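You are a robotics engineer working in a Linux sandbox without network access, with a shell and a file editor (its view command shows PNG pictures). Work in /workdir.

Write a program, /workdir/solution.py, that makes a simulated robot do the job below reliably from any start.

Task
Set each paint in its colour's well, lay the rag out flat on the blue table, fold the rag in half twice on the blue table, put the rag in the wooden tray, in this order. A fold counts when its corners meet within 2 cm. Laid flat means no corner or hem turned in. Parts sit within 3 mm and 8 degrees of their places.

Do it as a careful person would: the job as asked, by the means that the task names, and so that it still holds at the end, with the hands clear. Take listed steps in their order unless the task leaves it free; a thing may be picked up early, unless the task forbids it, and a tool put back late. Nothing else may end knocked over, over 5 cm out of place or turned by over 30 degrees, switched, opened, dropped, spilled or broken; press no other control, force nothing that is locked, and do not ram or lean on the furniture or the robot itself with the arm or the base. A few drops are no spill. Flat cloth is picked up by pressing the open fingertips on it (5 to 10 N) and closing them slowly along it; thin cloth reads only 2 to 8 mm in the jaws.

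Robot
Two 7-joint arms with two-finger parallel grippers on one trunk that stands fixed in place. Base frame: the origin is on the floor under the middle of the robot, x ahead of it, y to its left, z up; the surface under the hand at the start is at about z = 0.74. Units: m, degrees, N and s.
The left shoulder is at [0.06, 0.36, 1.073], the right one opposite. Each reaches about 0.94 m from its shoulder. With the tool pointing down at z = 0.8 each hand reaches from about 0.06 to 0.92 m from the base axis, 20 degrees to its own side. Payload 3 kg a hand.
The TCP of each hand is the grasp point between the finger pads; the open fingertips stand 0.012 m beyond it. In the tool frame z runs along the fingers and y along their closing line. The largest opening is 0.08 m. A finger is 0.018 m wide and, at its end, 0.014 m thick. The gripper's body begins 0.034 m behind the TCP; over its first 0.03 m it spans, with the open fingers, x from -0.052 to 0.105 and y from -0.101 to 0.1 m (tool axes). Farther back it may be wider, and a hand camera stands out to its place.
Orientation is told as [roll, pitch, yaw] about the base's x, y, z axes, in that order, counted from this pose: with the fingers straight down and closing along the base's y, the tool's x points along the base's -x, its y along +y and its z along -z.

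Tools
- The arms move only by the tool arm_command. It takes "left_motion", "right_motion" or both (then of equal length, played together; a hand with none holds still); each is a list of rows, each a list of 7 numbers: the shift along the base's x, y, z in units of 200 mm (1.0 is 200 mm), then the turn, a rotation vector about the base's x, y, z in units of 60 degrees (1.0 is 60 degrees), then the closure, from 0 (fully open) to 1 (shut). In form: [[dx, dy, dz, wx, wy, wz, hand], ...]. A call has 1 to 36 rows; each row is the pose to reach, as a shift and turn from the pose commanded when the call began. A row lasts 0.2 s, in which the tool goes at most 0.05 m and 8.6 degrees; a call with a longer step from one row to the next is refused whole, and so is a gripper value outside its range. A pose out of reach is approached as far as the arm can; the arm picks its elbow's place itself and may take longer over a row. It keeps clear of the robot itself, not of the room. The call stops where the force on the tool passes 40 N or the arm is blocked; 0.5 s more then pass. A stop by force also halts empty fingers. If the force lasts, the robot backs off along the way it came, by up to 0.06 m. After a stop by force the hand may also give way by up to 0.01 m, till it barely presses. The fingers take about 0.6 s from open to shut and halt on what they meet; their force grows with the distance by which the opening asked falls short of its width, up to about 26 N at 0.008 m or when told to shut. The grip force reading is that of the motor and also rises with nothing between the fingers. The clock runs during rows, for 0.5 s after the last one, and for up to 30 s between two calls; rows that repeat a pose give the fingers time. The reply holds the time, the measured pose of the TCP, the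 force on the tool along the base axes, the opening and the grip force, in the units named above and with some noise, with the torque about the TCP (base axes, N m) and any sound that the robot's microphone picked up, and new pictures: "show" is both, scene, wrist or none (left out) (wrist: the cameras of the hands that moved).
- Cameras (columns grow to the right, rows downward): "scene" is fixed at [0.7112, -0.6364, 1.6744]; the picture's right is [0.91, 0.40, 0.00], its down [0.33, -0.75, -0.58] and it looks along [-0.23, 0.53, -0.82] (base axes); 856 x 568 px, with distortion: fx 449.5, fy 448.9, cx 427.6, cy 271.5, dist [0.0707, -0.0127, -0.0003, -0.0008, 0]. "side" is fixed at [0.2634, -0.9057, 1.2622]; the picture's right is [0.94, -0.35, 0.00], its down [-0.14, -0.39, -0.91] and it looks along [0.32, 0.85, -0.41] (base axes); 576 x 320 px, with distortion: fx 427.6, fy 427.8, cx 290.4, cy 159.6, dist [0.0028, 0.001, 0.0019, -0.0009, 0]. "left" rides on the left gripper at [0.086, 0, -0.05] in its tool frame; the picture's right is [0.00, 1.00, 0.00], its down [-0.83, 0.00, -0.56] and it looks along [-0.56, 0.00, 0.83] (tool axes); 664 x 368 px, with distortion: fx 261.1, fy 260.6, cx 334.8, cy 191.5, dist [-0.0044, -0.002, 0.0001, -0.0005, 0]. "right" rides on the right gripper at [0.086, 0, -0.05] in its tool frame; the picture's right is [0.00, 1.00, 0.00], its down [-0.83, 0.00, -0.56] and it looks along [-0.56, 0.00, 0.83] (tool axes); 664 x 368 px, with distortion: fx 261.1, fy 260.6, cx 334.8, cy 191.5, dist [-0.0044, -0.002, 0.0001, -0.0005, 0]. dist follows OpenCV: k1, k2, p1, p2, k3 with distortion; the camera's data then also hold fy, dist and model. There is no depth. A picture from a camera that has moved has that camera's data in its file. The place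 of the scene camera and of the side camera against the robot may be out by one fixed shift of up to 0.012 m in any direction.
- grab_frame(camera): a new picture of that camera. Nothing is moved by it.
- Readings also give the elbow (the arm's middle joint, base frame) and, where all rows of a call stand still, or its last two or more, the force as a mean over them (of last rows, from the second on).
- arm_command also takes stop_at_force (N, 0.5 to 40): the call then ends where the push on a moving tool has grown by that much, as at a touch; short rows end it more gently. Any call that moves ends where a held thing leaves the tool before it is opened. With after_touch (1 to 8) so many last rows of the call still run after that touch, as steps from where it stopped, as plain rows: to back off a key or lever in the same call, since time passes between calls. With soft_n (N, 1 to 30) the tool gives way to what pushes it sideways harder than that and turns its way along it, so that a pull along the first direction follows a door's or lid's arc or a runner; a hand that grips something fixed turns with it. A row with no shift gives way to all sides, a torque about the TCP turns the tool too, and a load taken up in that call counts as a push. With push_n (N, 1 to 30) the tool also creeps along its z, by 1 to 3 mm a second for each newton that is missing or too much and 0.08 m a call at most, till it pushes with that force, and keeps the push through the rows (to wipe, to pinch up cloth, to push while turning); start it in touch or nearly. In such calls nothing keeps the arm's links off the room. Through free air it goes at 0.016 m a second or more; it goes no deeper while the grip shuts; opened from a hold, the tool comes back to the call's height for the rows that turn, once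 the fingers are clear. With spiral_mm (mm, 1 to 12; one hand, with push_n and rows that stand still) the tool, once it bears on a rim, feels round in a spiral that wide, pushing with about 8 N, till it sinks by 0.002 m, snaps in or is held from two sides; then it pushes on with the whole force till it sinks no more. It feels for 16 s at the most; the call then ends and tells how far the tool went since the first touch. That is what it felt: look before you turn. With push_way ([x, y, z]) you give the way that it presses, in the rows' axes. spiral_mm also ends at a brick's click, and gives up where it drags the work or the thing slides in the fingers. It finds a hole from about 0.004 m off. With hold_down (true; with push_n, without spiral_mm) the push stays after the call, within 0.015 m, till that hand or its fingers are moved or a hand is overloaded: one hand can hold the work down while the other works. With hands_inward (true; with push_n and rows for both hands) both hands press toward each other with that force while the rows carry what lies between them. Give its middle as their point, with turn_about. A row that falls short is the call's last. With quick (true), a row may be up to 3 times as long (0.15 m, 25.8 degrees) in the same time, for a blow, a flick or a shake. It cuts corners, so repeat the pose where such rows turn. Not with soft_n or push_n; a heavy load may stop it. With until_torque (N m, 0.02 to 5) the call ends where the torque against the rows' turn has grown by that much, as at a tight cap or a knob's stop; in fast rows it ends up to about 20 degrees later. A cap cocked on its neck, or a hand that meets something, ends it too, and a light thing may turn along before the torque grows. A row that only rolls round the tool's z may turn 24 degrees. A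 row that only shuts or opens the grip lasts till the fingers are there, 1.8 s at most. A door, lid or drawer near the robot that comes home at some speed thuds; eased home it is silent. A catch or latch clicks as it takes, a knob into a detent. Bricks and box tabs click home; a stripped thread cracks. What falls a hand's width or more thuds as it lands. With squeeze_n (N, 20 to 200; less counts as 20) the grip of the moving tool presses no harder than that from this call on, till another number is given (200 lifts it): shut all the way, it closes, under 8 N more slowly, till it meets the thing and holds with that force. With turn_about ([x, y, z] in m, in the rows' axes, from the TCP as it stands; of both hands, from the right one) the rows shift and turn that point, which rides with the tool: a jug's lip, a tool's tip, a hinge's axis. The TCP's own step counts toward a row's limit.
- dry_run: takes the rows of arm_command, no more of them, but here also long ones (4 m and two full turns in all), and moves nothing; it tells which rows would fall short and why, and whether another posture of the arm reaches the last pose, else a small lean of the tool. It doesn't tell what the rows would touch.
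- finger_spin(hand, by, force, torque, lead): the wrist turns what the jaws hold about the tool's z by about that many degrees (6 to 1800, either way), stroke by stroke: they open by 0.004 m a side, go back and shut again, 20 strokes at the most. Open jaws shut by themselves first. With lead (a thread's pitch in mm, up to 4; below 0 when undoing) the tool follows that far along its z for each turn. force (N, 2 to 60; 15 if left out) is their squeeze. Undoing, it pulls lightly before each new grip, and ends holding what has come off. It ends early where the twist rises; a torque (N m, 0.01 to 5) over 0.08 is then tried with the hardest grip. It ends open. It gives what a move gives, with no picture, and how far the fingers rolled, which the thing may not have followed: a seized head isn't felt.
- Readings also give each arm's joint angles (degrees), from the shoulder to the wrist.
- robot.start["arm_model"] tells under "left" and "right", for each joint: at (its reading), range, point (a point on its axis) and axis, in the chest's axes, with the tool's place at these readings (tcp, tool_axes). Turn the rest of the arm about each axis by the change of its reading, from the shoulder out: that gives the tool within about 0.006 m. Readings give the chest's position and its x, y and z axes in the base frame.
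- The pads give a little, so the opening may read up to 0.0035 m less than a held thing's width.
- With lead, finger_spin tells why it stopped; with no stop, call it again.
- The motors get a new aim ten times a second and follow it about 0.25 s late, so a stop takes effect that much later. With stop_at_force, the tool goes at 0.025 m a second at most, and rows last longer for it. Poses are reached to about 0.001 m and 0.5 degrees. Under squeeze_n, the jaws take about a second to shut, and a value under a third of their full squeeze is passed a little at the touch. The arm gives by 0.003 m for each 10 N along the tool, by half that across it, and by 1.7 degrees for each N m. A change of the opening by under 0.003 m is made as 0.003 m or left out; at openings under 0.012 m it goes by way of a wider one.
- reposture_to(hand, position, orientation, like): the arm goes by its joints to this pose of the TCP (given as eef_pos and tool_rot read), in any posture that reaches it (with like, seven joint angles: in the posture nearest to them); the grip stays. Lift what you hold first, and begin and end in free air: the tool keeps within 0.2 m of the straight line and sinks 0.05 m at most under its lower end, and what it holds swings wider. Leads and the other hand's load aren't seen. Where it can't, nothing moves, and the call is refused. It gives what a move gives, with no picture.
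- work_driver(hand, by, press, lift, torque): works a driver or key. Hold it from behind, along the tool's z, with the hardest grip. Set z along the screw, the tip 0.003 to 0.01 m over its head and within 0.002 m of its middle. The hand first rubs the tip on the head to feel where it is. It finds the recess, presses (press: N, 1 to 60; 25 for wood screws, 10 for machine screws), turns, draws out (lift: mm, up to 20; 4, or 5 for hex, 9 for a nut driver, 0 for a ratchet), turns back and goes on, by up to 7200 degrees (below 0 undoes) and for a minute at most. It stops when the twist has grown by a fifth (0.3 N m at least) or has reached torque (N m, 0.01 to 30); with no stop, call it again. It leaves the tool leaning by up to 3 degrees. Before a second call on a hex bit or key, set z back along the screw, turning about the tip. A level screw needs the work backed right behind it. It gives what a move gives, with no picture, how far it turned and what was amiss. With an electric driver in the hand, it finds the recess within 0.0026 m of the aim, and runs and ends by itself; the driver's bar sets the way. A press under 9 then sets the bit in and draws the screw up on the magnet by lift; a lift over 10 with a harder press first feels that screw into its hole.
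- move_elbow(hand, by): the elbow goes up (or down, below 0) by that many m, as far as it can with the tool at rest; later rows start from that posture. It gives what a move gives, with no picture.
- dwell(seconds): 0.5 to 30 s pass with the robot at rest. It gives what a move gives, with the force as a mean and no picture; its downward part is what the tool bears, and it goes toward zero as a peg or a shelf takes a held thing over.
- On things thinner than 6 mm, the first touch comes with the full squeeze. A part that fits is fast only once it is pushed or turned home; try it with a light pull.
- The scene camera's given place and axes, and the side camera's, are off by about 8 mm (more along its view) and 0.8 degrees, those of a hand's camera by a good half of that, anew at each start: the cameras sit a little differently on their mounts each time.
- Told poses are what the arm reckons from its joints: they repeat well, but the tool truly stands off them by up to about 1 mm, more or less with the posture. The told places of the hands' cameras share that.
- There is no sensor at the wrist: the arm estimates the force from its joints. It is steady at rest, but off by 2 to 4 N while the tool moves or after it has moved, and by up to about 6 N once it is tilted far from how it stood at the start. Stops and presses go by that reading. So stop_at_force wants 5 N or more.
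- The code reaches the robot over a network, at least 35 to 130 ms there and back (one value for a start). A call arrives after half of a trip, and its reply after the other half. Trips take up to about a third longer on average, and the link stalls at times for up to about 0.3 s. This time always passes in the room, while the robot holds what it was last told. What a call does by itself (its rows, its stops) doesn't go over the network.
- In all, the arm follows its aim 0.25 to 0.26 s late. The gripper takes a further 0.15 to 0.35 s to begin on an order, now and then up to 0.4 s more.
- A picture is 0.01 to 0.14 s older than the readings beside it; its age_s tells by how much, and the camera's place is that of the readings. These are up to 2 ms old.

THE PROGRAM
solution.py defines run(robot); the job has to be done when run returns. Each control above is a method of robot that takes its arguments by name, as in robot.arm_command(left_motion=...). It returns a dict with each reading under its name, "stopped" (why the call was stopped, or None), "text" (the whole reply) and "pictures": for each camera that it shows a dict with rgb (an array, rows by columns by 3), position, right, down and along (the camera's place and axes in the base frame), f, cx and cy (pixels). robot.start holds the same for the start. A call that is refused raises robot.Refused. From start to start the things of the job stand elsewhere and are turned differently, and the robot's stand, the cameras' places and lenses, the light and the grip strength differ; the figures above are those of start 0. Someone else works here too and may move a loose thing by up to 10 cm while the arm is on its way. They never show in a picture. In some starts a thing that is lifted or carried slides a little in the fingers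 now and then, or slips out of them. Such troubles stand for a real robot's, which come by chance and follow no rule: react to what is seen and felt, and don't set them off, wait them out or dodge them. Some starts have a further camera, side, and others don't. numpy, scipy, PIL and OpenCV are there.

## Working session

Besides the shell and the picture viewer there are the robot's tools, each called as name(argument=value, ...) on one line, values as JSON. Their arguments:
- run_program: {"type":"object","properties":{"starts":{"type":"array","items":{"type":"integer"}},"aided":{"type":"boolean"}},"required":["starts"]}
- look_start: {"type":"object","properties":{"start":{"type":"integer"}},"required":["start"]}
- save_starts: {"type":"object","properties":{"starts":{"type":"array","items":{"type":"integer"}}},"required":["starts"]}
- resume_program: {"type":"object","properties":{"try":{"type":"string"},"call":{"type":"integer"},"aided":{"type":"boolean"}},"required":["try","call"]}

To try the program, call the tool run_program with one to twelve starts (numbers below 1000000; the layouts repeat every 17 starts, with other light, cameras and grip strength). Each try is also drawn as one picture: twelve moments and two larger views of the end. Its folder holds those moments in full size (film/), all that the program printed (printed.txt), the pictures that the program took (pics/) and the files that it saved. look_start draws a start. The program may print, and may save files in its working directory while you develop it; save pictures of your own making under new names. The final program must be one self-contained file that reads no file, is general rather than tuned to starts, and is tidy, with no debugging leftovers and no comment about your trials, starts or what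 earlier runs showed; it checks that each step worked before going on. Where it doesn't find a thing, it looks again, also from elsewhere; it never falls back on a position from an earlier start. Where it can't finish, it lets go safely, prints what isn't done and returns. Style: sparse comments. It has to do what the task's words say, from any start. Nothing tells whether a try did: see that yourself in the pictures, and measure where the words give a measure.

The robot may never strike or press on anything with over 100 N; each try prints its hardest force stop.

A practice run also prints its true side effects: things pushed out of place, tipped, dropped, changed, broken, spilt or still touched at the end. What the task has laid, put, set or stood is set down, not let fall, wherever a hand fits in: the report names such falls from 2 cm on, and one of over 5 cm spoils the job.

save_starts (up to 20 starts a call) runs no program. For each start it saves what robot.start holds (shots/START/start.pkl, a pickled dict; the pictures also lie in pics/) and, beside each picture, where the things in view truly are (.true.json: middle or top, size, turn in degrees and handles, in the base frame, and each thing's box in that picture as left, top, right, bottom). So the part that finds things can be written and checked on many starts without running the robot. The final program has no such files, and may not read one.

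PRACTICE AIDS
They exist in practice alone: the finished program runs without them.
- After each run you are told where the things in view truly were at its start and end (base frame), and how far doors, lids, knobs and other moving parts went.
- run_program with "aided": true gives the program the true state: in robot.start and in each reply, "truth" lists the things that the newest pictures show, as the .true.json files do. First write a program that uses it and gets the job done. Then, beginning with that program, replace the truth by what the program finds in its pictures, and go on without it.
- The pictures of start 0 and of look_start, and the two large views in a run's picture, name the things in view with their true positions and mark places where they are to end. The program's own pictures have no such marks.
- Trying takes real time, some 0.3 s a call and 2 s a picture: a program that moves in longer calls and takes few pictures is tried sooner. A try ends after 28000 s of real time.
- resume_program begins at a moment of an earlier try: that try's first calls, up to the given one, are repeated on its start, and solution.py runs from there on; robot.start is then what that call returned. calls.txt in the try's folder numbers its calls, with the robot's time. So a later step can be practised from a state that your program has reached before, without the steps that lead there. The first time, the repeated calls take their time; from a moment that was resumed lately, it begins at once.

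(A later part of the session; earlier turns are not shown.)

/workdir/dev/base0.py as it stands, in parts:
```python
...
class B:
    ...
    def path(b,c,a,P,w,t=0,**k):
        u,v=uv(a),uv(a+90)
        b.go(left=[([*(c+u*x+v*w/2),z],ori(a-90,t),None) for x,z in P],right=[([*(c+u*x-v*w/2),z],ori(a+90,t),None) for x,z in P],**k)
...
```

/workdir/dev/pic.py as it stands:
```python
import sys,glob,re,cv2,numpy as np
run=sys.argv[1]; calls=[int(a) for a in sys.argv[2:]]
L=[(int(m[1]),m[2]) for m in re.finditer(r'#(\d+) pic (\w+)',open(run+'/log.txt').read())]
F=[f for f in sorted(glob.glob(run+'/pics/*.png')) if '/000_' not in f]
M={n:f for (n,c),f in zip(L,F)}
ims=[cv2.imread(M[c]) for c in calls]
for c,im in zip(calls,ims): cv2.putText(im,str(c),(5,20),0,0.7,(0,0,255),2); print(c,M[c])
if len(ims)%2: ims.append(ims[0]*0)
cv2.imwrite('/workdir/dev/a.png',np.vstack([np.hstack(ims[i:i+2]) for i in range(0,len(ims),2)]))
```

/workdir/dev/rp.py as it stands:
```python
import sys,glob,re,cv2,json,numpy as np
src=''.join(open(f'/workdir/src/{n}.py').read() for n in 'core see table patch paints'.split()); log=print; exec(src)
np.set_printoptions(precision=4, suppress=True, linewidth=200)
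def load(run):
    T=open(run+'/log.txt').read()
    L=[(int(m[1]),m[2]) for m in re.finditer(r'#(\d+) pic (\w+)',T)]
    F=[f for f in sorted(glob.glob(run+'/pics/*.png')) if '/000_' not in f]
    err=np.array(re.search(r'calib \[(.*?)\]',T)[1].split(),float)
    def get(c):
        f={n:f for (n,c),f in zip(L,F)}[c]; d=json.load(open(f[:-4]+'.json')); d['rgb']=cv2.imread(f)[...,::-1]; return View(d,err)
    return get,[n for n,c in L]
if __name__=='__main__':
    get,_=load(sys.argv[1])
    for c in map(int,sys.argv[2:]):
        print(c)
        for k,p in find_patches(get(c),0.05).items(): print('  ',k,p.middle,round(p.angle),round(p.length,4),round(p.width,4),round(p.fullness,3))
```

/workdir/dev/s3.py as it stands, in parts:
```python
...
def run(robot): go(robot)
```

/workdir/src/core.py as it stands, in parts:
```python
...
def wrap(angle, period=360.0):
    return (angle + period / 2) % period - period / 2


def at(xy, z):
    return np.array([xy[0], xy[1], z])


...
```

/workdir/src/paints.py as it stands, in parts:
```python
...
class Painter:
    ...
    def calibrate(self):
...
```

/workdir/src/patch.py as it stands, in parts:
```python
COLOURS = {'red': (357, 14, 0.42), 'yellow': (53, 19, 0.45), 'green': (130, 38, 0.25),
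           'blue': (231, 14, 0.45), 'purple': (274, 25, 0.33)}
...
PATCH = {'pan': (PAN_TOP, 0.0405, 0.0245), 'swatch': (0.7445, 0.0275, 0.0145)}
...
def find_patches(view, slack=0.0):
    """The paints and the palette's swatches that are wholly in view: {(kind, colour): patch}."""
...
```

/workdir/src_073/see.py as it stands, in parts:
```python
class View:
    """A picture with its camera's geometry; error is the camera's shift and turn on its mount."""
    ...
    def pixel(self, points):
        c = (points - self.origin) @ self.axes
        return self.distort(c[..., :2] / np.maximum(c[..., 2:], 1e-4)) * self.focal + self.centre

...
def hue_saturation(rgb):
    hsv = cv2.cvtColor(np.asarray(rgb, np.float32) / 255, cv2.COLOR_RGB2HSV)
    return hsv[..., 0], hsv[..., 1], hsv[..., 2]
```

run_program(starts=[271,268,282,283,284,285,286,287,288,289,290,291], aided=true)

```text
start 271: the program ran to its end; ended at 310 s after 207 calls; force stops 0; side effects: none; picture: runs/077_start271/film.png
truly, at the start (base frame, m): enamel palette middle [0.633, 0.579, 0.745], turned -103.0 degrees; paint pan middle [0.482, 0.574, 0.751], turned -86.0 degrees; paint pan middle [0.489, 0.481, 0.751], turned -81.0 degrees; paint pan middle [0.475, 0.666, 0.751], turned -91.0 degrees; paint pan middle [0.479, 0.62, 0.751], turned -81.0 degrees; paint pan middle [0.486, 0.528, 0.751], turned -91.0 degrees; rag middle [0.616, 0.246, 0.754], its own corners [[0.476, 0.337, 0.741], [0.481, 0.172, 0.746], [0.752, 0.115, 0.741], [0.751, 0.337, 0.741]], 57% lying open; blue table top [0.745, 0.24, 0.74], turned 90.0 degrees; cloth tray top [0.59, 0.034, 0.745], turned -67.0 degrees; wooden tray middle [0.59, 0.034, 0.755], turned -67.0 degrees; grey paint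 tray middle [0.482, 0.574, 0.745], turned -86.0 degrees
truly, at the end (base frame, m): enamel palette middle [0.633, 0.579, 0.745], turned -103.0 degrees; paint pan middle [0.661, 0.661, 0.752], turned -103.0 degrees; paint pan middle [0.653, 0.618, 0.752], turned -103.0 degrees; paint pan middle [0.643, 0.577, 0.752], turned -102.0 degrees; paint pan middle [0.633, 0.535, 0.752], turned -103.0 degrees; paint pan middle [0.624, 0.493, 0.752], turned -103.0 degrees; rag middle [0.616, 0.246, 0.754], its own corners [[0.476, 0.337, 0.741], [0.481, 0.172, 0.746], [0.752, 0.115, 0.741], [0.751, 0.337, 0.741]], 57% lying open; blue table top [0.745, 0.24, 0.74], turned 90.0 degrees; cloth tray top [0.59, 0.034, 0.745], turned -67.0 degrees; grey paint tray middle [0.483, 0.574, 0.745], turned -86.0 degrees
Not done: lay the rag flat, fold the rag twice, put the rag in the wooden tray

start 268: the program ran to its end; ended at 323 s after 217 calls; force stops 0; side effects: none; picture: runs/077_start268/film.png
truly, at the start (base frame, m): enamel palette middle [0.621, 0.31, 0.745], turned 88.0 degrees; paint pan middle [0.469, 0.42, 0.751], turned -76.0 degrees; paint pan middle [0.491, 0.33, 0.751], turned -71.0 degrees; paint pan middle [0.448, 0.511, 0.751], turned -81.0 degrees; paint pan middle [0.458, 0.466, 0.751], turned -71.0 degrees; paint pan middle [0.48, 0.375, 0.751], turned -81.0 degrees; rag middle [0.567, 0.094, 0.75], its own corners [[0.426, 0.194, 0.741], [0.429, 0.02, 0.744], [0.714, -0.027, 0.741], [0.704, 0.185, 0.741]], 59% lying open; blue table top [0.695, 0.09, 0.74], turned 90.0 degrees; cloth tray top [0.642, -0.185, 0.745], turned -96.0 degrees; wooden tray middle [0.642, -0.185, 0.755], turned -96.0 degrees; grey paint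 tray middle [0.469, 0.42, 0.745], turned -76.0 degrees
truly, at the end (base frame, m): enamel palette middle [0.622, 0.31, 0.745], turned 88.0 degrees; paint pan middle [0.609, 0.225, 0.752], turned -92.0 degrees; paint pan middle [0.611, 0.268, 0.752], turned -92.0 degrees; paint pan middle [0.612, 0.311, 0.752], turned -92.0 degrees; paint pan middle [0.613, 0.353, 0.752], turned -92.0 degrees; paint pan middle [0.615, 0.397, 0.752], turned -92.0 degrees; rag middle [0.567, 0.094, 0.75], its own corners [[0.426, 0.194, 0.741], [0.429, 0.02, 0.744], [0.714, -0.027, 0.741], [0.704, 0.185, 0.741]], 59% lying open; blue table top [0.695, 0.09, 0.74], turned 90.0 degrees; cloth tray top [0.642, -0.185, 0.745], turned -96.0 degrees; grey paint tray middle [0.47, 0.42, 0.745], turned -76.0 degrees; wooden tray middle [0.642, -0.185, 0.755], turned -96.0 degrees
Not done: lay the rag flat, fold the rag twice, put the rag in the wooden tray

start 282: the program ran to its end; ended at 288 s after 188 calls; force stops 0; side effects: none; picture: runs/077_start282/film.png
truly, at the start (base frame, m): enamel palette middle [0.577, 0.557, 0.745], turned 84.0 degrees; paint pan middle [0.419, 0.531, 0.751], turned -83.0 degrees; paint pan middle [0.43, 0.439, 0.751], turned -78.0 degrees; paint pan middle [0.408, 0.624, 0.751], turned -88.0 degrees; paint pan middle [0.414, 0.578, 0.751], turned -78.0 degrees; paint pan middle [0.425, 0.485, 0.751], turned -88.0 degrees; rag middle [0.567, 0.244, 0.75], its own corners [[0.425, 0.344, 0.741], [0.429, 0.17, 0.744], [0.714, 0.123, 0.741], [0.704, 0.336, 0.741]], 59% lying open; blue table top [0.695, 0.24, 0.74], turned 90.0 degrees; cloth tray top [0.636, -0.047, 0.745], turned -86.0 degrees; wooden tray middle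 [0.636, -0.047, 0.755], turned -86.0 degrees; grey paint tray middle [0.419, 0.531, 0.745], turned -83.0 degrees
truly, at the end (base frame, m): enamel palette middle [0.577, 0.559, 0.745], turned 84.0 degrees; paint pan middle [0.559, 0.475, 0.752], turned -96.0 degrees; paint pan middle [0.563, 0.517, 0.752], turned -96.0 degrees; paint pan middle [0.566, 0.56, 0.752], turned -96.0 degrees; paint pan middle [0.572, 0.603, 0.752], turned -96.0 degrees; paint pan middle [0.576, 0.646, 0.752], turned -96.0 degrees; rag middle [0.567, 0.244, 0.75], its own corners [[0.425, 0.344, 0.741], [0.429, 0.17, 0.744], [0.714, 0.123, 0.741], [0.704, 0.336, 0.741]], 59% lying open; blue table top [0.695, 0.24, 0.74], turned 90.0 degrees; cloth tray top [0.636, -0.047, 0.745], turned -86.0 degrees; grey paint tray middle [0.424, 0.532, 0.745], turned -82.0 degrees
Not done: lay the rag flat, fold the rag twice, put the rag in the wooden tray

start 283: the program ran to its end; ended at 281 s after 194 calls; force stops 0; side effects: none; picture: runs/077_start283/film.png
truly, at the start (base frame, m): enamel palette middle [0.632, 0.472, 0.745], turned -14.0 degrees; paint pan middle [0.429, 0.47, 0.751], turned -98.0 degrees; paint pan middle [0.416, 0.378, 0.751], turned -93.0 degrees; paint pan middle [0.442, 0.562, 0.751], turned -103.0 degrees; paint pan middle [0.435, 0.516, 0.751], turned -93.0 degrees; paint pan middle [0.423, 0.424, 0.751], turned -103.0 degrees; rag middle [0.567, 0.144, 0.75], its own corners [[0.425, 0.244, 0.741], [0.429, 0.07, 0.744], [0.714, 0.023, 0.741], [0.704, 0.236, 0.741]], 59% lying open; blue table top [0.695, 0.14, 0.74], turned 90.0 degrees; cloth tray top [0.485, -0.171, 0.745], turned -91.0 degrees; wooden tray middle [0.485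, -0.171, 0.755], turned -91.0 degrees; grey paint tray middle [0.429, 0.47, 0.745], turned -98.0 degrees
truly, at the end (base frame, m): enamel palette middle [0.633, 0.473, 0.745], turned -14.0 degrees; paint pan middle [0.552, 0.503, 0.752], turned -14.0 degrees; paint pan middle [0.594, 0.493, 0.752], turned -14.0 degrees; paint pan middle [0.635, 0.483, 0.752], turned -14.0 degrees; paint pan middle [0.677, 0.473, 0.752], turned -14.0 degrees; paint pan middle [0.719, 0.462, 0.752], turned -13.0 degrees; rag middle [0.567, 0.144, 0.75], its own corners [[0.425, 0.244, 0.741], [0.429, 0.07, 0.744], [0.714, 0.023, 0.741], [0.704, 0.236, 0.741]], 59% lying open; blue table top [0.695, 0.14, 0.74], turned 90.0 degrees; cloth tray top [0.485, -0.171, 0.745], turned -91.0 degrees; grey paint tray middle [0.429, 0.47, 0.745], turned -98.0 degrees; wooden tray middle [0.485, -0.171, 0.755], turned -91.0 degrees
Not done: lay the rag flat, fold the rag twice, put the rag in the wooden tray

start 284: the program ran to its end; ended at 641 s after 383 calls; force stops 0; side effects: none; picture: runs/077_start284/film.png
truly, at the start (base frame, m): enamel palette middle [0.667, 0.545, 0.745], turned -101.0 degrees; paint pan middle [0.533, 0.552, 0.751], turned -87.0 degrees; paint pan middle [0.538, 0.459, 0.751], turned -82.0 degrees; paint pan middle [0.528, 0.645, 0.751], turned -92.0 degrees; paint pan middle [0.53, 0.598, 0.751], turned -82.0 degrees; paint pan middle [0.535, 0.505, 0.751], turned -92.0 degrees; rag middle [0.667, 0.244, 0.75], its own corners [[0.525, 0.344, 0.741], [0.529, 0.17, 0.744], [0.814, 0.123, 0.741], [0.804, 0.336, 0.741]], 59% lying open; blue table top [0.795, 0.24, 0.74], turned 90.0 degrees; cloth tray top [0.75, -0.062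, 0.745], turned -97.0 degrees; grey paint tray middle [0.533, 0.552, 0.745], turned -87.0 degrees
truly, at the end (base frame, m): enamel palette middle [0.667, 0.557, 0.745], turned -104.0 degrees; paint pan middle [0.703, 0.637, 0.755], turned -105.0 degrees; paint pan middle [0.687, 0.596, 0.752], turned -104.0 degrees; paint pan middle [0.677, 0.555, 0.752], turned -104.0 degrees; paint pan middle [0.667, 0.513, 0.752], turned -104.0 degrees; paint pan middle [0.66, 0.47, 0.755], turned -104.0 degrees; rag middle [0.667, 0.244, 0.75], its own corners [[0.525, 0.344, 0.741], [0.529, 0.17, 0.744], [0.814, 0.123, 0.741], [0.804, 0.336, 0.741]], 59% lying open; blue table top [0.795, 0.24, 0.74], turned 90.0 degrees; cloth tray top [0.75, -0.062, 0.745], turned -97.0 degrees; grey paint tray middle [0.533, 0.552, 0.745], turned -87.0 degrees
Stopped: not in their wells: red, blue, purple
Not done: set the paints in their wells, lay the rag flat, fold the rag twice, put the rag in the wooden tray

start 285: the program ran to its end; ended at 268 s after 188 calls; force stops 0; side effects: none; picture: runs/077_start285/film.png
truly, at the start (base frame, m): enamel palette middle [0.62, 0.31, 0.745], turned 88.0 degrees; paint pan middle [0.469, 0.421, 0.751], turned -76.0 degrees; paint pan middle [0.491, 0.33, 0.751], turned -71.0 degrees; paint pan middle [0.447, 0.511, 0.751], turned -81.0 degrees; paint pan middle [0.458, 0.466, 0.751], turned -71.0 degrees; paint pan middle [0.48, 0.375, 0.751], turned -81.0 degrees; rag middle [0.567, 0.094, 0.75], its own corners [[0.425, 0.194, 0.741], [0.429, 0.02, 0.744], [0.714, -0.027, 0.741], [0.704, 0.185, 0.741]], 59% lying open; blue table top [0.695, 0.09, 0.74], turned 90.0 degrees; cloth tray top [0.642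, -0.185, 0.745], turned -96.0 degrees; wooden tray middle [0.642, -0.185, 0.755], turned -96.0 degrees; grey paint tray middle [0.469, 0.421, 0.745], turned -76.0 degrees
truly, at the end (base frame, m): enamel palette middle [0.621, 0.309, 0.745], turned 88.0 degrees; paint pan middle [0.609, 0.224, 0.752], turned -91.0 degrees; paint pan middle [0.61, 0.266, 0.752], turned -91.0 degrees; paint pan middle [0.611, 0.31, 0.752], turned -92.0 degrees; paint pan middle [0.612, 0.353, 0.752], turned -91.0 degrees; paint pan middle [0.613, 0.396, 0.752], turned -92.0 degrees; rag middle [0.567, 0.094, 0.75], its own corners [[0.426, 0.194, 0.741], [0.429, 0.02, 0.744], [0.714, -0.027, 0.741], [0.704, 0.185, 0.741]], 59% lying open; blue table top [0.695, 0.09, 0.74], turned 90.0 degrees; cloth tray top [0.642, -0.185, 0.745], turned -96.0 degrees; grey paint tray middle [0.469, 0.421, 0.745], turned -76.0 degrees; wooden tray middle [0.642, -0.185, 0.755], turned -96.0 degrees
Not done: lay the rag flat, fold the rag twice, put the rag in the wooden tray

start 286: the program ran to its end; ended at 228 s after 159 calls; force stops 0; side effects: none; picture: runs/077_start286/film.png
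truly, at the start (base frame, m): enamel palette middle [0.63, 0.506, 0.745], turned 105.0 degrees; paint pan middle [0.443, 0.533, 0.751], turned -98.0 degrees; paint pan middle [0.429, 0.442, 0.751], turned -93.0 degrees; paint pan middle [0.456, 0.625, 0.751], turned -103.0 degrees; paint pan middle [0.45, 0.579, 0.751], turned -93.0 degrees; paint pan middle [0.436, 0.488, 0.751], turned -103.0 degrees; rag middle [0.567, 0.244, 0.752], its own corners [[0.426, 0.344, 0.741], [0.43, 0.169, 0.744], [0.705, 0.124, 0.741], [0.703, 0.335, 0.741]], 57% lying open; blue table top [0.695, 0.24, 0.74], turned 90.0 degrees; cloth tray top [0.544, 0.019, 0.745], turned -88.0 degrees; wooden tray middle [0.544, 0.019, 0.755], turned -88.0 degrees; grey paint tray middle [0.443, 0.533, 0.745], turned -98.0 degrees
truly, at the end (base frame, m): enamel palette middle [0.629, 0.506, 0.745], turned 104.0 degrees; paint pan middle [0.641, 0.421, 0.752], turned -76.0 degrees; paint pan middle [0.63, 0.462, 0.752], turned -76.0 degrees; paint pan middle [0.456, 0.625, 0.751], turned -103.0 degrees; paint pan middle [0.52, 0.575, 0.762], turned -76.0 degrees; paint pan middle [0.599, 0.586, 0.752], turned -76.0 degrees; rag middle [0.567, 0.244, 0.752], its own corners [[0.426, 0.344, 0.741], [0.43, 0.169, 0.744], [0.705, 0.124, 0.741], [0.703, 0.335, 0.741]], 57% lying open; blue table top [0.695, 0.24, 0.74], turned 90.0 degrees; cloth tray top [0.544, 0.019, 0.745], turned -88.0 degrees; grey paint tray middle [0.443, 0.533, 0.745], turned -98.0 degrees
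Stopped: the blue pan wasn't found
Not done: set the paints in their wells, lay the rag flat, fold the rag twice, put the rag in the wooden tray

start 287: the program ran to its end; ended at 299 s after 208 calls; force stops 0; side effects: none; picture: runs/077_start287/film.png
truly, at the start (base frame, m): enamel palette middle [0.669, 0.414, 0.745], turned 155.0 degrees; paint pan middle [0.461, 0.435, 0.751], turned -89.0 degrees; paint pan middle [0.462, 0.342, 0.751], turned -84.0 degrees; paint pan middle [0.459, 0.527, 0.751], turned -94.0 degrees; paint pan middle [0.46, 0.481, 0.751], turned -84.0 degrees; paint pan middle [0.461, 0.388, 0.751], turned -94.0 degrees; rag middle [0.617, 0.145, 0.752], its own corners [[0.476, 0.244, 0.741], [0.479, 0.07, 0.744], [0.754, 0.023, 0.741], [0.753, 0.237, 0.741]], 57% lying open; blue table top [0.745, 0.14, 0.74], turned 90.0 degrees; cloth tray top [0.635, -0.104, 0.745], turned -63.0 degrees; wooden tray middle [0.635, -0.104, 0.755], turned -63.0 degrees; grey paint tray middle [0.461, 0.435, 0.745], turned -89.0 degrees
truly, at the end (base frame, m): enamel palette middle [0.669, 0.414, 0.745], turned 155.0 degrees; paint pan middle [0.742, 0.368, 0.752], turned -25.0 degrees; paint pan middle [0.703, 0.387, 0.752], turned -25.0 degrees; paint pan middle [0.61, 0.452, 0.767], turned -29.0 degrees; paint pan middle [0.625, 0.423, 0.752], turned -26.0 degrees; paint pan middle [0.586, 0.442, 0.752], turned -25.0 degrees; rag middle [0.617, 0.145, 0.752], its own corners [[0.476, 0.244, 0.741], [0.479, 0.07, 0.744], [0.754, 0.023, 0.741], [0.753, 0.237, 0.741]], 57% lying open; blue table top [0.745, 0.14, 0.74], turned 90.0 degrees; cloth tray top [0.635, -0.104, 0.745], turned -63.0 degrees; grey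 paint tray middle [0.461, 0.435, 0.745], turned -89.0 degrees; wooden tray middle [0.635, -0.104, 0.755], turned -63.0 degrees
Stopped: the purple paint wasn't seen clearly
Not done: set the paints in their wells, lay the rag flat, fold the rag twice, put the rag in the wooden tray

start 288: the program ran to its end; ended at 264 s after 173 calls; force stops 0; side effects: none; picture: runs/077_start288/film.png
truly, at the start (base frame, m): enamel palette middle [0.633, 0.579, 0.745], turned -103.0 degrees; paint pan middle [0.483, 0.574, 0.751], turned -86.0 degrees; paint pan middle [0.49, 0.481, 0.751], turned -81.0 degrees; paint pan middle [0.476, 0.666, 0.751], turned -91.0 degrees; paint pan middle [0.479, 0.62, 0.751], turned -81.0 degrees; paint pan middle [0.486, 0.527, 0.751], turned -91.0 degrees; rag middle [0.616, 0.246, 0.754], its own corners [[0.476, 0.337, 0.741], [0.481, 0.172, 0.746], [0.752, 0.115, 0.741], [0.751, 0.337, 0.741]], 57% lying open; blue table top [0.745, 0.24, 0.74], turned 90.0 degrees; cloth tray top [0.59, 0.034, 0.745], turned -67.0 degrees; wooden tray middle [0.59, 0.034, 0.755], turned -67.0 degrees; grey paint tray middle [0.483, 0.574, 0.745], turned -86.0 degrees
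truly, at the end (base frame, m): enamel palette middle [0.633, 0.579, 0.745], turned -103.0 degrees; paint pan middle [0.662, 0.66, 0.752], turned -102.0 degrees; paint pan middle [0.652, 0.618, 0.752], turned -103.0 degrees; paint pan middle [0.576, 0.631, 0.747], turned -109.0 degrees; paint pan middle [0.633, 0.535, 0.752], turned -103.0 degrees; paint pan middle [0.623, 0.493, 0.752], turned -103.0 degrees; rag middle [0.616, 0.246, 0.754], its own corners [[0.476, 0.337, 0.741], [0.481, 0.172, 0.746], [0.752, 0.115, 0.741], [0.751, 0.337, 0.741]], 57% lying open; blue table top [0.745, 0.24, 0.74], turned 90.0 degrees; cloth tray top [0.59, 0.034, 0.745], turned -67.0 degrees; grey paint tray middle [0.482, 0.574, 0.745], turned -86.0 degrees
Stopped: the purple pan wasn't found
Not done: set the paints in their wells, lay the rag flat, fold the rag twice, put the rag in the wooden tray

start 289: the program ran to its end; ended at 333 s after 203 calls; force stops 0; side effects: none; picture: runs/077_start289/film.png
truly, at the start (base frame, m): enamel palette middle [0.623, 0.586, 0.745], turned 150.0 degrees; paint pan middle [0.438, 0.526, 0.751], turned -86.0 degrees; paint pan middle [0.444, 0.433, 0.751], turned -81.0 degrees; paint pan middle [0.431, 0.619, 0.751], turned -91.0 degrees; paint pan middle [0.434, 0.572, 0.751], turned -81.0 degrees; paint pan middle [0.441, 0.48, 0.751], turned -91.0 degrees; rag middle [0.567, 0.194, 0.751], its own corners [[0.426, 0.294, 0.741], [0.43, 0.12, 0.744], [0.711, 0.072, 0.741], [0.704, 0.285, 0.741]], 58% lying open; blue table top [0.695, 0.19, 0.74], turned 90.0 degrees; cloth tray top [0.554, -0.078, 0.745], turned -62.0 degrees; grey paint tray middle [0.438, 0.526, 0.745], turned -86.0 degrees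; wooden tray middle [0.554, -0.078, 0.755], turned -62.0 degrees
truly, at the end (base frame, m): enamel palette middle [0.623, 0.586, 0.745], turned 150.0 degrees; paint pan middle [0.693, 0.536, 0.752], turned -30.0 degrees; paint pan middle [0.655, 0.556, 0.752], turned -29.0 degrees; paint pan middle [0.61, 0.575, 0.762], turned -120.0 degrees; paint pan middle [0.58, 0.599, 0.752], turned -30.0 degrees; paint pan middle [0.543, 0.62, 0.752], turned -30.0 degrees; rag middle [0.567, 0.194, 0.751], its own corners [[0.426, 0.294, 0.741], [0.43, 0.12, 0.744], [0.711, 0.072, 0.741], [0.704, 0.285, 0.741]], 58% lying open; blue table top [0.695, 0.19, 0.74], turned 90.0 degrees; cloth tray top [0.554, -0.078, 0.745], turned -62.0 degrees; grey paint tray middle [0.438, 0.526, 0.745], turned -86.0 degrees; wooden tray middle [0.554, -0.078, 0.755], turned -62.0 degrees
Stopped: the purple pan wasn't found
Not done: set the paints in their wells, lay the rag flat, fold the rag twice, put the rag in the wooden tray

start 290: the program ran to its end; ended at 306 s after 217 calls; force stops 0; side effects: none; picture: runs/077_start290/film.png
truly, at the start (base frame, m): enamel palette middle [0.578, 0.441, 0.745], turned -78.0 degrees; paint pan middle [0.404, 0.49, 0.751], turned -69.0 degrees; paint pan middle [0.437, 0.404, 0.751], turned -64.0 degrees; paint pan middle [0.371, 0.577, 0.751], turned -74.0 degrees; paint pan middle [0.387, 0.534, 0.751], turned -64.0 degrees; paint pan middle [0.421, 0.447, 0.751], turned -74.0 degrees; rag middle [0.517, 0.194, 0.751], its own corners [[0.376, 0.294, 0.741], [0.38, 0.12, 0.744], [0.659, 0.072, 0.741], [0.654, 0.285, 0.741]], 57% lying open; blue table top [0.645, 0.19, 0.74], turned 90.0 degrees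; cloth tray top [0.501, -0.035, 0.745], turned -96.0 degrees; wooden tray middle [0.501, -0.035, 0.755], turned -96.0 degrees; grey paint tray middle [0.404, 0.49, 0.745], turned -69.0 degrees
truly, at the end (base frame, m): enamel palette middle [0.578, 0.441, 0.745], turned -78.0 degrees; paint pan middle [0.57, 0.527, 0.752], turned -78.0 degrees; paint pan middle [0.579, 0.485, 0.752], turned -77.0 degrees; paint pan middle [0.588, 0.443, 0.752], turned -78.0 degrees; paint pan middle [0.598, 0.401, 0.752], turned -77.0 degrees; paint pan middle [0.607, 0.359, 0.752], turned -77.0 degrees; rag middle [0.517, 0.194, 0.751], its own corners [[0.376, 0.294, 0.741], [0.38, 0.12, 0.744], [0.659, 0.072, 0.741], [0.654, 0.285, 0.741]], 57% lying open; blue table top [0.645, 0.19, 0.74], turned 90.0 degrees; cloth tray top [0.501, -0.035, 0.745], turned -96.0 degrees; grey paint tray middle [0.41, 0.492, 0.745], turned -69.0 degrees
Not done: lay the rag flat, fold the rag twice, put the rag in the wooden tray

start 291: the program ran to its end; ended at 336 s after 231 calls; force stops 0; side effects: none; picture: runs/077_start291/film.png
truly, at the start (base frame, m): enamel palette middle [0.778, 0.439, 0.745], turned 165.0 degrees; paint pan middle [0.573, 0.366, 0.751], turned -85.0 degrees; paint pan middle [0.582, 0.273, 0.751], turned -80.0 degrees; paint pan middle [0.564, 0.458, 0.751], turned -90.0 degrees; paint pan middle [0.569, 0.412, 0.751], turned -80.0 degrees; paint pan middle [0.577, 0.32, 0.751], turned -90.0 degrees; rag middle [0.717, 0.095, 0.752], its own corners [[0.575, 0.195, 0.741], [0.58, 0.019, 0.744], [0.859, -0.027, 0.741], [0.854, 0.186, 0.741]], 57% lying open; blue table top [0.845, 0.09, 0.74], turned 90.0 degrees; cloth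 tray top [0.777, -0.135, 0.745], turned -116.0 degrees; grey paint tray middle [0.573, 0.366, 0.745], turned -85.0 degrees; wooden tray middle [0.777, -0.135, 0.755], turned -116.0 degrees
truly, at the end (base frame, m): enamel palette middle [0.778, 0.44, 0.745], turned 165.0 degrees; paint pan middle [0.859, 0.408, 0.752], turned -15.0 degrees; paint pan middle [0.817, 0.419, 0.752], turned -14.0 degrees; paint pan middle [0.776, 0.43, 0.752], turned -15.0 degrees; paint pan middle [0.734, 0.441, 0.752], turned -15.0 degrees; paint pan middle [0.693, 0.451, 0.752], turned -14.0 degrees; rag middle [0.717, 0.095, 0.752], its own corners [[0.575, 0.195, 0.741], [0.58, 0.019, 0.744], [0.859, -0.027, 0.741], [0.854, 0.186, 0.741]], 57% lying open; blue table top [0.845, 0.09, 0.74], turned 90.0 degrees; cloth tray top [0.777, -0.135, 0.745], turned -116.0 degrees; grey paint tray middle [0.573, 0.366, 0.745], turned -85.0 degrees
Not done: lay the rag flat, fold the rag twice, put the rag in the wooden tray
```

```bash
cd /workdir; for d in runs/077_*; do echo $d $(grep -c '^grip' $d/log.txt) grips $(grep -c '^DROP' $d/log.txt) drops $(grep -c 'left the tool' $d/log.txt) slips $(grep -c '^check' $d/log.txt) checks $(grep -E '^(TROUBLE|N time)' $d/log.txt); done
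```

```text
runs/077_start268 13 grips 5 drops 0 slips 5 checks N time 323.1 217 435
runs/077_start271 12 grips 5 drops 0 slips 5 checks N time 310.2 207 431
runs/077_start282 11 grips 5 drops 0 slips 5 checks N time 287.6 188 404
runs/077_start283 11 grips 5 drops 0 slips 5 checks N time 281.3 194 401
runs/077_start284 16 grips 5 drops 0 slips 20 checks TROUBLE not in their wells: red, blue, purple N time 641.2 383 848
runs/077_start285 11 grips 5 drops 2 slips 5 checks N time 267.7 188 394
runs/077_start286 8 grips 4 drops 0 slips 0 checks TROUBLE the blue pan wasn't found N time 228.1 159 315
runs/077_start287 11 grips 5 drops 1 slips 0 checks TROUBLE the purple paint wasn't seen clearly N time 299.1 208 410
runs/077_start288 9 grips 5 drops 0 slips 0 checks TROUBLE the purple pan wasn't found N time 263.6 173 355
runs/077_start289 11 grips 5 drops 0 slips 0 checks TROUBLE the purple pan wasn't found N time 332.8 203 446
runs/077_start290 13 grips 5 drops 0 slips 5 checks N time 306.4 217 429
runs/077_start291 14 grips 5 drops 0 slips 5 checks N time 336.5 231 473
```

```bash
cd /workdir && grep -E '^(calib|pan|grip|over|touch|seat|check|DROP|TRUE|TROUBLE|N )|STOP' runs/077_start284/log.txt | sed 's/STOP stopped in row . (left hand): the force.*/STOP touch/; s/STOP.*left the tool.*/STOP slip/' | cut -c1-100 | head -120
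```

```text
calib [ 0.0017  0.0065 -0.0071  0.0101 -0.0013  0.0342] 0.0011321386291301
pan red [0.5383 0.458  0.7589] [-0.6165 -1.8991] -174.26758068647115 0.0005355281597741019
TRUE [0.538, 0.459, 0.751] 0
grip red 90 0 0.062 0 -193.48976057237905
DROP red 0.65
pan red [0.6177 0.532  0.7589] [-10.784    1.5526] 179.81665409316088 0.0005594471374699143
TRUE [0.619, 0.533, 0.752] 11
grip red 180 0 0.046 0 179.81665409316088
pan red [0.753  0.5017 0.7548] [-0.2074  0.3301] 177.86227911672063 0.0006914252899073433
TRUE [0.753, 0.503, 0.747] 0
grip red 90 0 0.062 0 -192.72560166823774
over [0.0042 0.0051]
over [0.0005 0.0007]
    STOP touch
touch [-0.0003  0.0003  0.0015]
pan yellow [0.5333 0.5507 0.7583] [-0.2935 -1.3529] -178.8183013516356 0.0005355905990119976
TRUE [0.533, 0.552, 0.751] 0
grip yellow 90 0 0.062 0 -193.59212750127492
DROP yellow 0.07
pan yellow [0.5604 0.5653 0.7611] [-14.2126  12.7548] 177.29946098240555 0.0006957884240877275
TRUE [0.562, 0.566, 0.757] 14
grip yellow 180 0.009 0.046 6 177.29946098240555
pan yellow [0.7524 0.498  0.7549] [-0.3601  0.506 ] 175.28206949460258 0.0006487271648917395
TRUE [0.752, 0.499, 0.747] 0
grip yellow 90 0 0.062 0 -192.82038959076596
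over [0.0053]
over [0.0005]
    STOP touch
touch [-0.0005 -0.0005  0.0053]
seat [ 0.0003 -0.0002  0.001 ]
pan green [0.5358 0.5042 0.7582] [ 0.3944 -1.3429] 175.6386732211573 0.0007216445523072217
pan green [0.5358 0.5043 0.7586] [-0.2868 -1.654 ] 175.87939696998615 0.0006979933567345652
TRUE [0.535, 0.505, 0.751] 0
grip green 90 0 0.062 0 -193.7080765861113
DROP green 0.62
pan green [0.6033 0.4762 0.7589] [-10.3253   1.2858] 171.37671960686043 0.0004773512087098505
TRUE [0.604, 0.477, 0.751] 10
grip green 180 0 0.046 0 171.37671960686043
pan green [0.7403 0.4393 0.7553] [-0.2841 -1.8256] 169.97812110732303 0.0006099270650623299
TRUE [0.74, 0.44, 0.747] 0
grip green 90 0 0.062 0 -192.84596600837722
over [0.003  0.0037]
    STOP touch
touch [ 0.0009 -0.0001  0.008 ]
seat [ 0.0009 -0.0002  0.0078]
seat [ 0.0003 -0.0019  0.0072]
pan blue [0.5314 0.5974 0.7591] [ 0.1334 -0.746 ] -174.30942889062092 0.000752561069683681
pan blue [0.5309 0.5975 0.7577] [-0.662   6.4238] -174.01100098534025 0.0007886254431104697
pan blue [0.5323 0.5991 0.7587] [3.4561 0.1145] -174.39119026814134 0.00023015128116141292
TRUE [0.53, 0.598, 0.751] 0
grip blue 90 0 0.062 0 -193.95469805984132
DROP blue 0.93
pan blue [0.6387 0.5153 0.7638] [-10.9375   0.3789] 168.43671024270026 0.0006422116095876514
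TRUE [0.64, 0.516, 0.757] 11
grip blue 90 0 0.062 0 -193.56923889283246
over [0.0017 0.0023]
    STOP touch
touch [-0.0003  0.0005  0.005 ]
seat [-0.0002 -0.0001  0.0006]
pan purple [0.5285 0.6435 0.7584] [-0.3795 -2.3733] 176.02623050312377 0.000795183570823988
pan purple [0.5283 0.6437 0.7587] [-0.5122 -0.9979] 176.03645671511399 0.0007534125416778903
pan purple [0.5296 0.6449 0.7585] [-2.1323 -1.6896] 176.18326345094945 0.00023537799171242672
TRUE [0.528, 0.645, 0.751] 0
grip purple 90 0 0.062 0 -194.13553827656094
DROP purple 0.39
pan purple [0.5977 0.595  0.755 ] [-0.5797  0.2291] 149.97606180425288 0.000479618828844353
TRUE [0.598, 0.596, 0.747] 0
grip purple 90 0 0.062 0 -193.88852856964024
over [0.0023 0.0032]
    STOP touch
touch [0.0004 0.0002 0.0061]
seat [0.0013 0.0008 0.0055]
seat [-0.001   0.0084  0.0006]
check red [-3.6  2.4 -2.2] [ 0.5 16.6] 0.0008
check yellow [-3.3  2.8 -1.5] [0.7 7.3] 0.0023
check green [-1.5 -0.1 -0.1] [-6.1  0.8] 0.0033
check blue [-3.1  1.4 -2.6] [ 0.8 -2.3] 0.0031
check purple [-3.1  2.6 -2.4] [0.3 4.1] 0.0021
pan red [0.6853 0.5922 0.7601] [0.0909 0.1081] 165.02046123592768 0.0006283289405152488
TRUE [0.685, 0.593, 0.752] 0
pan yellow [0.6951 0.6346 0.7602] [ 0.0611 -0.8437] 164.99397708217398 0.0007574964169394699
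pan yellow [0.6952 0.6347 0.7599] [-0.0141 -2.0758] 164.92888803549963 0.0004850083256493665
TRUE [0.695, 0.636, 0.752] 0
grip yellow 90 0 0.062 0 -194.75873300940657
over [0.0025]
    STOP touch
touch [ 0.0008 -0.0002  0.0063]
seat [0.0013 0.0001 0.006 ]
seat [-0.     -0.0008  0.0059]
pan blue [0.6666 0.5089 0.7597] [-0.097   0.1196] 164.55785536293638 0.0006560908737732091
TRUE [0.666, 0.51, 0.752] 0
pan purple [0.6758 0.5515 0.7599] [0.0567 0.8733] 164.47409592640176 0.0006964160880985126
TRUE [0.675, 0.552, 0.752] 0
check red [-3.5  1.9 -1.3] [ 0.6 16.8] 0.0007
check yellow [-1.5  2.5 -0.8] [-5.1 11.8] 0.0012
check green [ 1.8 -1.1  0.6] [ -5.3 -13.1] 0.0009
check blue [-0.2  0.3 -1.9] [  0.9 -18.5] 0.0006
check purple [-4.2  2.8 -0.7] [ 0.2 22.6] 0.0007
pan red [0.6861 0.5923 0.7601] [-0.653  -0.5996] 164.7072472370049 0.0007288861751005753
pan red [0.6862 0.5921 0.7595] [-0.3306 -0.9918] 164.78443388032315 0.0005952952183461509
TRUE [0.686, 0.593, 0.752] 0
pan yellow [0.6973 0.6344 0.7626] [-6.5587 -0.8365] 162.5815745410964 0.0008951102126388506
pan yellow [0.697  0.6339 0.7623] [-6.6492  0.8432] 162.8754577879622 0.0006765855579572511
TRUE [0.698, 0.635, 0.755] 7
grip yellow 90 0 0.062 0 -195.05379684387475
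over [0.0029]
    STOP touch
touch [0.0003 0.0007 0.0057]
seat [0.0008 0.0009 0.0056]
seat [-0.0006 -0.      0.0052]
pan purple [0.6761 0.5532 0.7599] [ 0.0975 -1.1627] 164.54814137172582 0.0004888703997608511
TRUE [0.676, 0.554, 0.752] 0
check red [-3.3  2.1 -1.9] [ 0.7 16.3] 0.0006
check yellow [-2.   2.9 -0.6] [-5.5 11.2] 0.001
check green [ 1.7 -1.5  0.4] [ -5.3 -12.8] 0.001
check blue [-0.6  0.6 -2.9] [  2.  -17.4] 0.001
check purple [-3.9  3.3 -2.3] [ 0.1 22.2] 0.0007
pan red [0.6869 0.594  0.7599] [-0.2824 -0.8344] 164.49779351604036 0.0008134708556177231
pan red [0.6872 0.5938 0.7598] [ 0.5341 -2.4624] 164.29230885025612 0.0006982430145164338
TRUE [0.687, 0.595, 0.752] 0
```

```bash
cd /workdir && cat > /tmp/c.py <<'E'
import sys; sys.path.insert(0,'/workdir/dev')
from rp import *
get,calls=load(sys.argv[1]); views=[View(get(c).picture) for c in calls[:5]]
for v in views:
    print('view'); 
    for k,p in find_patches(v,0.15).items(): print('  ',k,p.middle,round(p.angle),round(p.length,4),round(p.width,4),round(p.fullness,3))
print(calibrate(views))
E
python /tmp/c.py runs/077_start284; python dev/pic.py runs/077_start284 3 5 7 9 11 13; grep -h '^calib' runs/0[5-7]*/log.txt | awk '{print $NF}' | sort -g | awk '{a[NR]=$1} END{print NR, a[int(NR/2)], a[int(NR*0.9)], a[int(NR*0.97)]; for(i=NR-14;i<=NR;i++) printf "%.5f ", a[i]}'
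```

```text
view
   ('swatch', 'red') [0.6426 0.589 ] 79 0.0253 0.0131 1.025
   ('pan', 'red') [0.5354 0.4579] -172 0.0387 0.0236 1.014
   ('pan', 'yellow') [0.5307 0.5486] -178 0.0392 0.0236 1.013
   ('swatch', 'yellow') [0.6725 0.0386] 72 0.0272 0.0142 0.985
   ('pan', 'green') [0.5333 0.5033] 178 0.038 0.0232 1.012
   ('swatch', 'green') [0.618  0.4653] 79 0.0252 0.0127 1.025
   ('pan', 'blue') [0.5282 0.594 ] -172 0.0381 0.0231 1.012
   ('swatch', 'blue') [0.6262 0.5066] 80 0.0247 0.0124 1.026
   ('pan', 'purple') [0.526  0.6394] 178 0.0379 0.0231 1.013
   ('swatch', 'purple') [0.6344 0.5477] 79 0.0245 0.0123 1.024
view
   ('pan', 'red') [0.5393 0.4575] -172 0.0388 0.0234 1.005
   ('swatch', 'red') [0.6451 0.5868] 78 0.0265 0.0139 1.009
   ('pan', 'yellow') [0.5345 0.5469] -177 0.0389 0.0236 1.004
   ('swatch', 'yellow') [0.6532 0.6276] 79 0.0265 0.014 1.012
   ('pan', 'green') [0.5369 0.5021] 178 0.0386 0.0234 1.005
   ('swatch', 'green') [0.6207 0.4645] 79 0.0259 0.0134 1.013
   ('swatch', 'blue') [0.6289 0.5052] 79 0.0256 0.0132 1.01
   ('pan', 'blue') [0.5322 0.5916] -172 0.0383 0.023 1.003
   ('swatch', 'purple') [0.637  0.5461] 79 0.0256 0.0133 1.012
view
   ('swatch', 'red') [0.644  0.5895] 79 0.0261 0.0138 1.005
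   ('swatch', 'yellow') [0.6519 0.6294] 79 0.0262 0.0139 1.004
   ('swatch', 'green') [0.6203 0.4698] 79 0.0258 0.0135 1.003
   ('swatch', 'blue') [0.6282 0.5097] 79 0.0256 0.0134 1.004
   ('swatch', 'purple') [0.6361 0.5496] 79 0.0257 0.0134 1.004
view
   ('pan', 'red') [0.5342 0.4656] -172 0.0373 0.0228 1.001
   ('swatch', 'red') [0.6364 0.5887] 78 0.0254 0.0133 1.01
   ('pan', 'yellow') [0.5298 0.5507] -177 0.0375 0.0228 1.001
   ('pan', 'green') [0.5319 0.5081] 178 0.0371 0.0224 1.001
   ('pan', 'blue') [0.5275 0.5932] -172 0.0369 0.0223 1.0
   ('swatch', 'blue') [0.6207 0.5106] 79 0.025 0.0129 1.007
   ('pan', 'purple') [0.5252 0.6358] 178 0.037 0.0225 1.001
   ('swatch', 'purple') [0.6286 0.5497] 78 0.0249 0.0128 1.008
view
   ('swatch', 'red') [0.6437 0.5949] 79 0.0262 0.0139 1.012
   ('pan', 'red') [0.5382 0.4659] -172 0.0388 0.0236 1.005
   ('swatch', 'yellow') [0.6519 0.6356] 79 0.0265 0.0139 1.008
   ('pan', 'yellow') [0.5334 0.555 ] -177 0.0388 0.0233 1.004
   ('pan', 'green') [0.5358 0.5104] 178 0.0385 0.0232 1.006
   ('swatch', 'green') [0.6194 0.473 ] 79 0.0259 0.0135 1.008
   ('pan', 'blue') [0.531  0.5997] -172 0.0384 0.0233 1.004
   ('swatch', 'blue') [0.6276 0.5136] 79 0.0255 0.0134 1.012
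   ('pan', 'purple') [0.5287 0.6443] 178 0.0385 0.0233 1.003
   ('swatch', 'purple') [0.6357 0.5542] 79 0.0258 0.0134 1.007
(array([ 0.0017,  0.0065, -0.0071,  0.0101, -0.0013,  0.0342]), np.float64(0.0011321386291301))
3 runs/077_start284/pics/003_left.png
5 runs/077_start284/pics/006_left.png
7 runs/077_start284/pics/008_left.png
9 runs/077_start284/pics/011_left.png
11 runs/077_start284/pics/013_left.png
13 runs/077_start284/pics/016_left.png
205 0.0002247248796204075 0.00043380930034853105 0.0005744397277157587
0.00049 0.00050 0.00050 0.00051 0.00051 0.00054 0.00054 0.00057 0.00067 0.00113 0.01980 0.02547 0.03528 0.04733 0.06036 
```

View /workdir/dev/a.png

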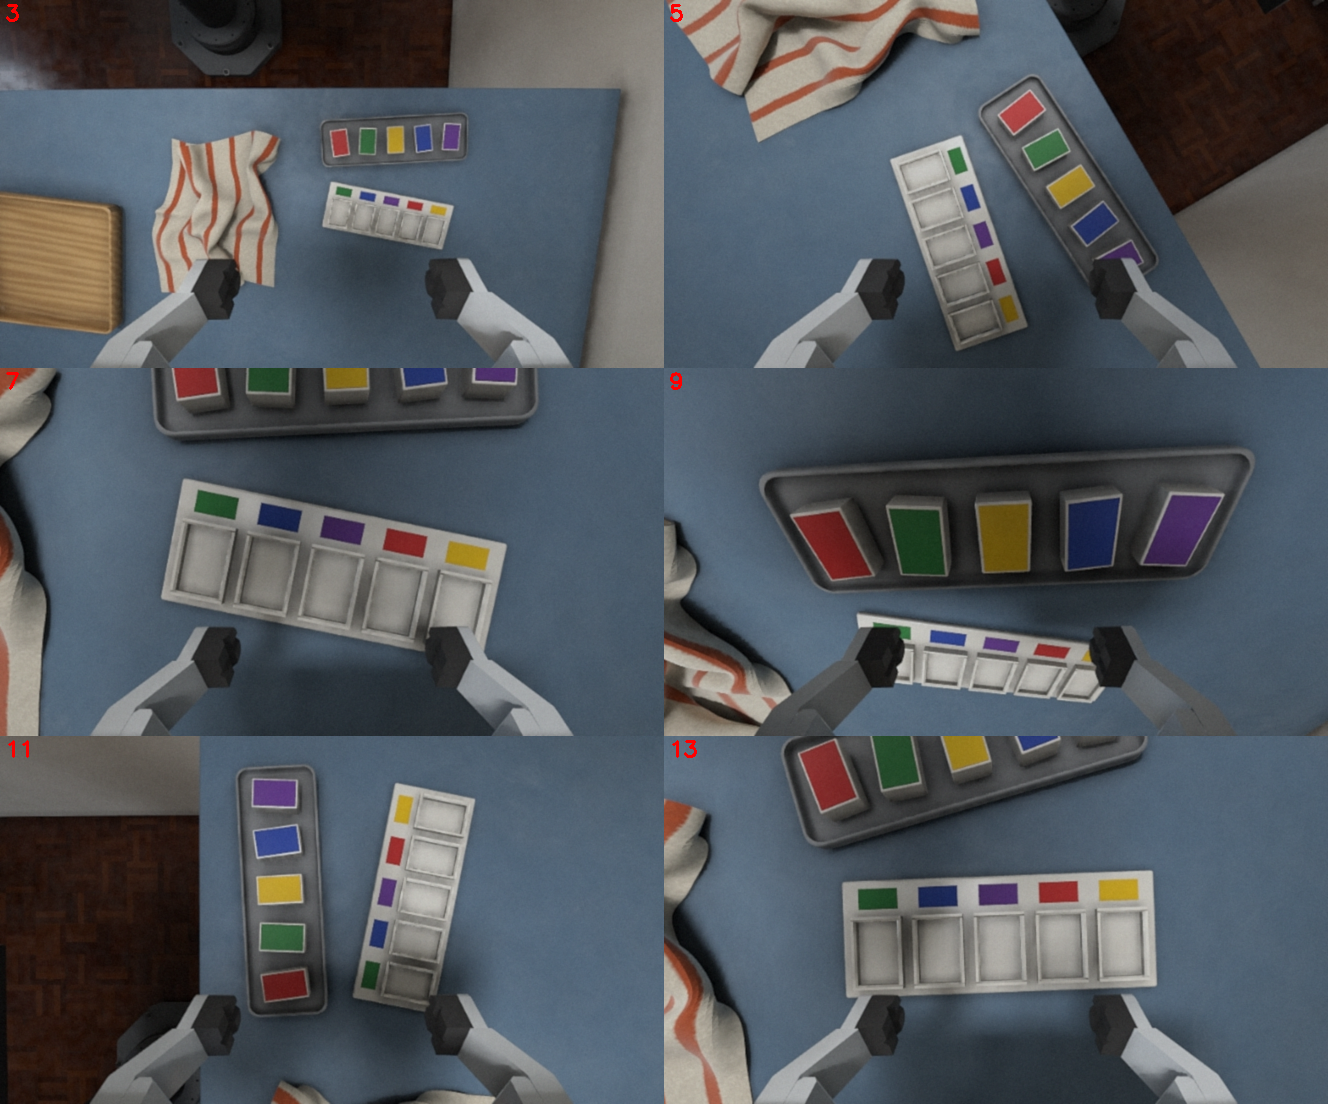

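```bash
cd /workdir && cat > /tmp/y.py <<'E'
import sys; sys.path.insert(0,'/workdir/dev')
from rp import *
from multiprocessing import Pool
def job(run):
    try: get,calls=load(run); vs=[get(c) for c in calls[:7]]
    except Exception: return []
    out=[]
    for i,v in enumerate(vs):
        h,s,val=hue_saturation(cv2.GaussianBlur(v.rgb.astype(np.float32),(0,0),0.8))
        for k,p in find_patches(v,0.15).items():
            x,y=np.round(v.pixel(at(p.middle,PATCH[k[0]][0]))).astype(int)
            out.append((k[1],float(np.median(wrap(h[y-1:y+2,x-1:x+2]-COLOURS[k[1]][0])))+COLOURS[k[1]][0],float(np.median(s[y-1:y+2,x-1:x+2])),float(val[y,x]),run[-12:],i,p.middle[1]))
    return out
runs={r.split('start')[-1]:r for r in sorted(glob.glob('/workdir/runs/0[5-7]*'))}
R=sum(Pool(2).map(job,list(runs.values())),[]); print(len(runs))
for c in COLOURS:
    A=np.array([r[1:4] for r in R if r[0]==c]); print(c,len(A)); print(np.percentile(A,[0,0.3,1,50,99,99.7,100],axis=0).T.round(2))
print(sorted([r for r in R if r[0]=='yellow'],key=lambda r:r[1])[:6]); print([r for r in R if r[6]<0.17])
E
time python /tmp/y.py
```

```text
124
red 1244
[[355.03 355.86 356.52 360.37 362.82 368.9  370.53]
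 [  0.43   0.5    0.59   0.69   0.77   0.78   0.79]
 [  0.18   0.24   0.34   0.64   0.94   0.98   1.  ]]
yellow 1152
[[33.16 34.27 41.36 45.99 51.19 57.57 60.13]
 [ 0.46  0.49  0.65  0.8   0.89  0.89  0.9 ]
 [ 0.33  0.38  0.41  0.76  1.    1.    1.  ]]
green 1203
[[116.01 117.39 119.42 129.77 140.87 141.99 142.96]
 [  0.38   0.4    0.4    0.52   0.58   0.59   0.61]
 [  0.19   0.21   0.22   0.43   0.63   0.7    0.8 ]]
blue 1157
[[225.02 225.19 225.88 227.83 230.19 230.71 231.61]
 [  0.51   0.52   0.55   0.64   0.71   0.71   0.72]
 [  0.23   0.26   0.27   0.53   0.76   0.86   0.91]]
purple 1156
[[257.5  260.22 260.75 271.21 282.61 286.93 288.44]
 [  0.35   0.45   0.48   0.53   0.58   0.58   0.59]
 [  0.23   0.24   0.26   0.48   0.72   0.77   0.83]]
[('yellow', 33.160430908203125, 0.46868449449539185, 0.35400769114494324, '/072_start16', 6, np.float64(0.11412923621058971)), ('yellow', 33.830963134765625, 0.49031803011894226, 0.46793967485427856, 's/072_start8', 6, np.float64(-0.11566199749490064)), ('yellow', 34.16868591308594, 0.4562050998210907, 0.6425864696502686, '077_start284', 0, np.float64(0.033270548883664194)), ('yellow', 34.26521301269531, 0.4921237528324127, 0.3833921253681183, 's/072_start8', 5, np.float64(0.04317916758130162)), ('yellow', 34.268035888671875, 0.4814479649066925, 0.6842827796936035, '064_start233', 0, np.float64(-0.06303593187857703)), ('yellow', 39.96507263183594, 0.8783532381057739, 0.4948589503765106, '070_start312', 4, np.float64(0.28265901104024677))]
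[('yellow', 33.160430908203125, 0.46868449449539185, 0.35400769114494324, '/072_start16', 6, np.float64(0.11412923621058971)), ('red', 370.4820251464844, 0.5051491856575012, 0.24733281135559082, 's/071_start4', 5, np.float64(-0.32157345008717864)), ('yellow', 34.26521301269531, 0.4921237528324127, 0.3833921253681183, 's/072_start8', 5, np.float64(0.04317916758130162)), ('yellow', 33.830963134765625, 0.49031803011894226, 0.46793967485427856, 's/072_start8', 6, np.float64(-0.11566199749490064)), ('red', 370.5328369140625, 0.44491299986839294, 0.23753884434700012, 's/071_start9', 6, np.float64(-0.6428194221587888)), ('red', 369.3004150390625, 0.43476971983909607, 0.2089919149875641, 's/071_start5', 5, np.float64(-0.489484070255579)), ('yellow', 34.268035888671875, 0.4814479649066925, 0.6842827796936035, '064_start233', 0, np.float64(-0.06303593187857703)), ('red', 368.75457763671875, 0.47013232111930847, 0.18225449323654175, '074_start254', 0, np.float64(0.019257779903912708)), ('red', 369.8949279785156, 0.491214394569397, 0.19727586209774017, '076_start279', 0, np.float64(0.0298848926260018)), ('yellow', 34.16868591308594, 0.4562050998210907, 0.6425864696502686, '077_start284', 0, np.float64(0.033270548883664194))]
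real	1m1.043s
user	1m56.609s
sys	0m2.164s
```

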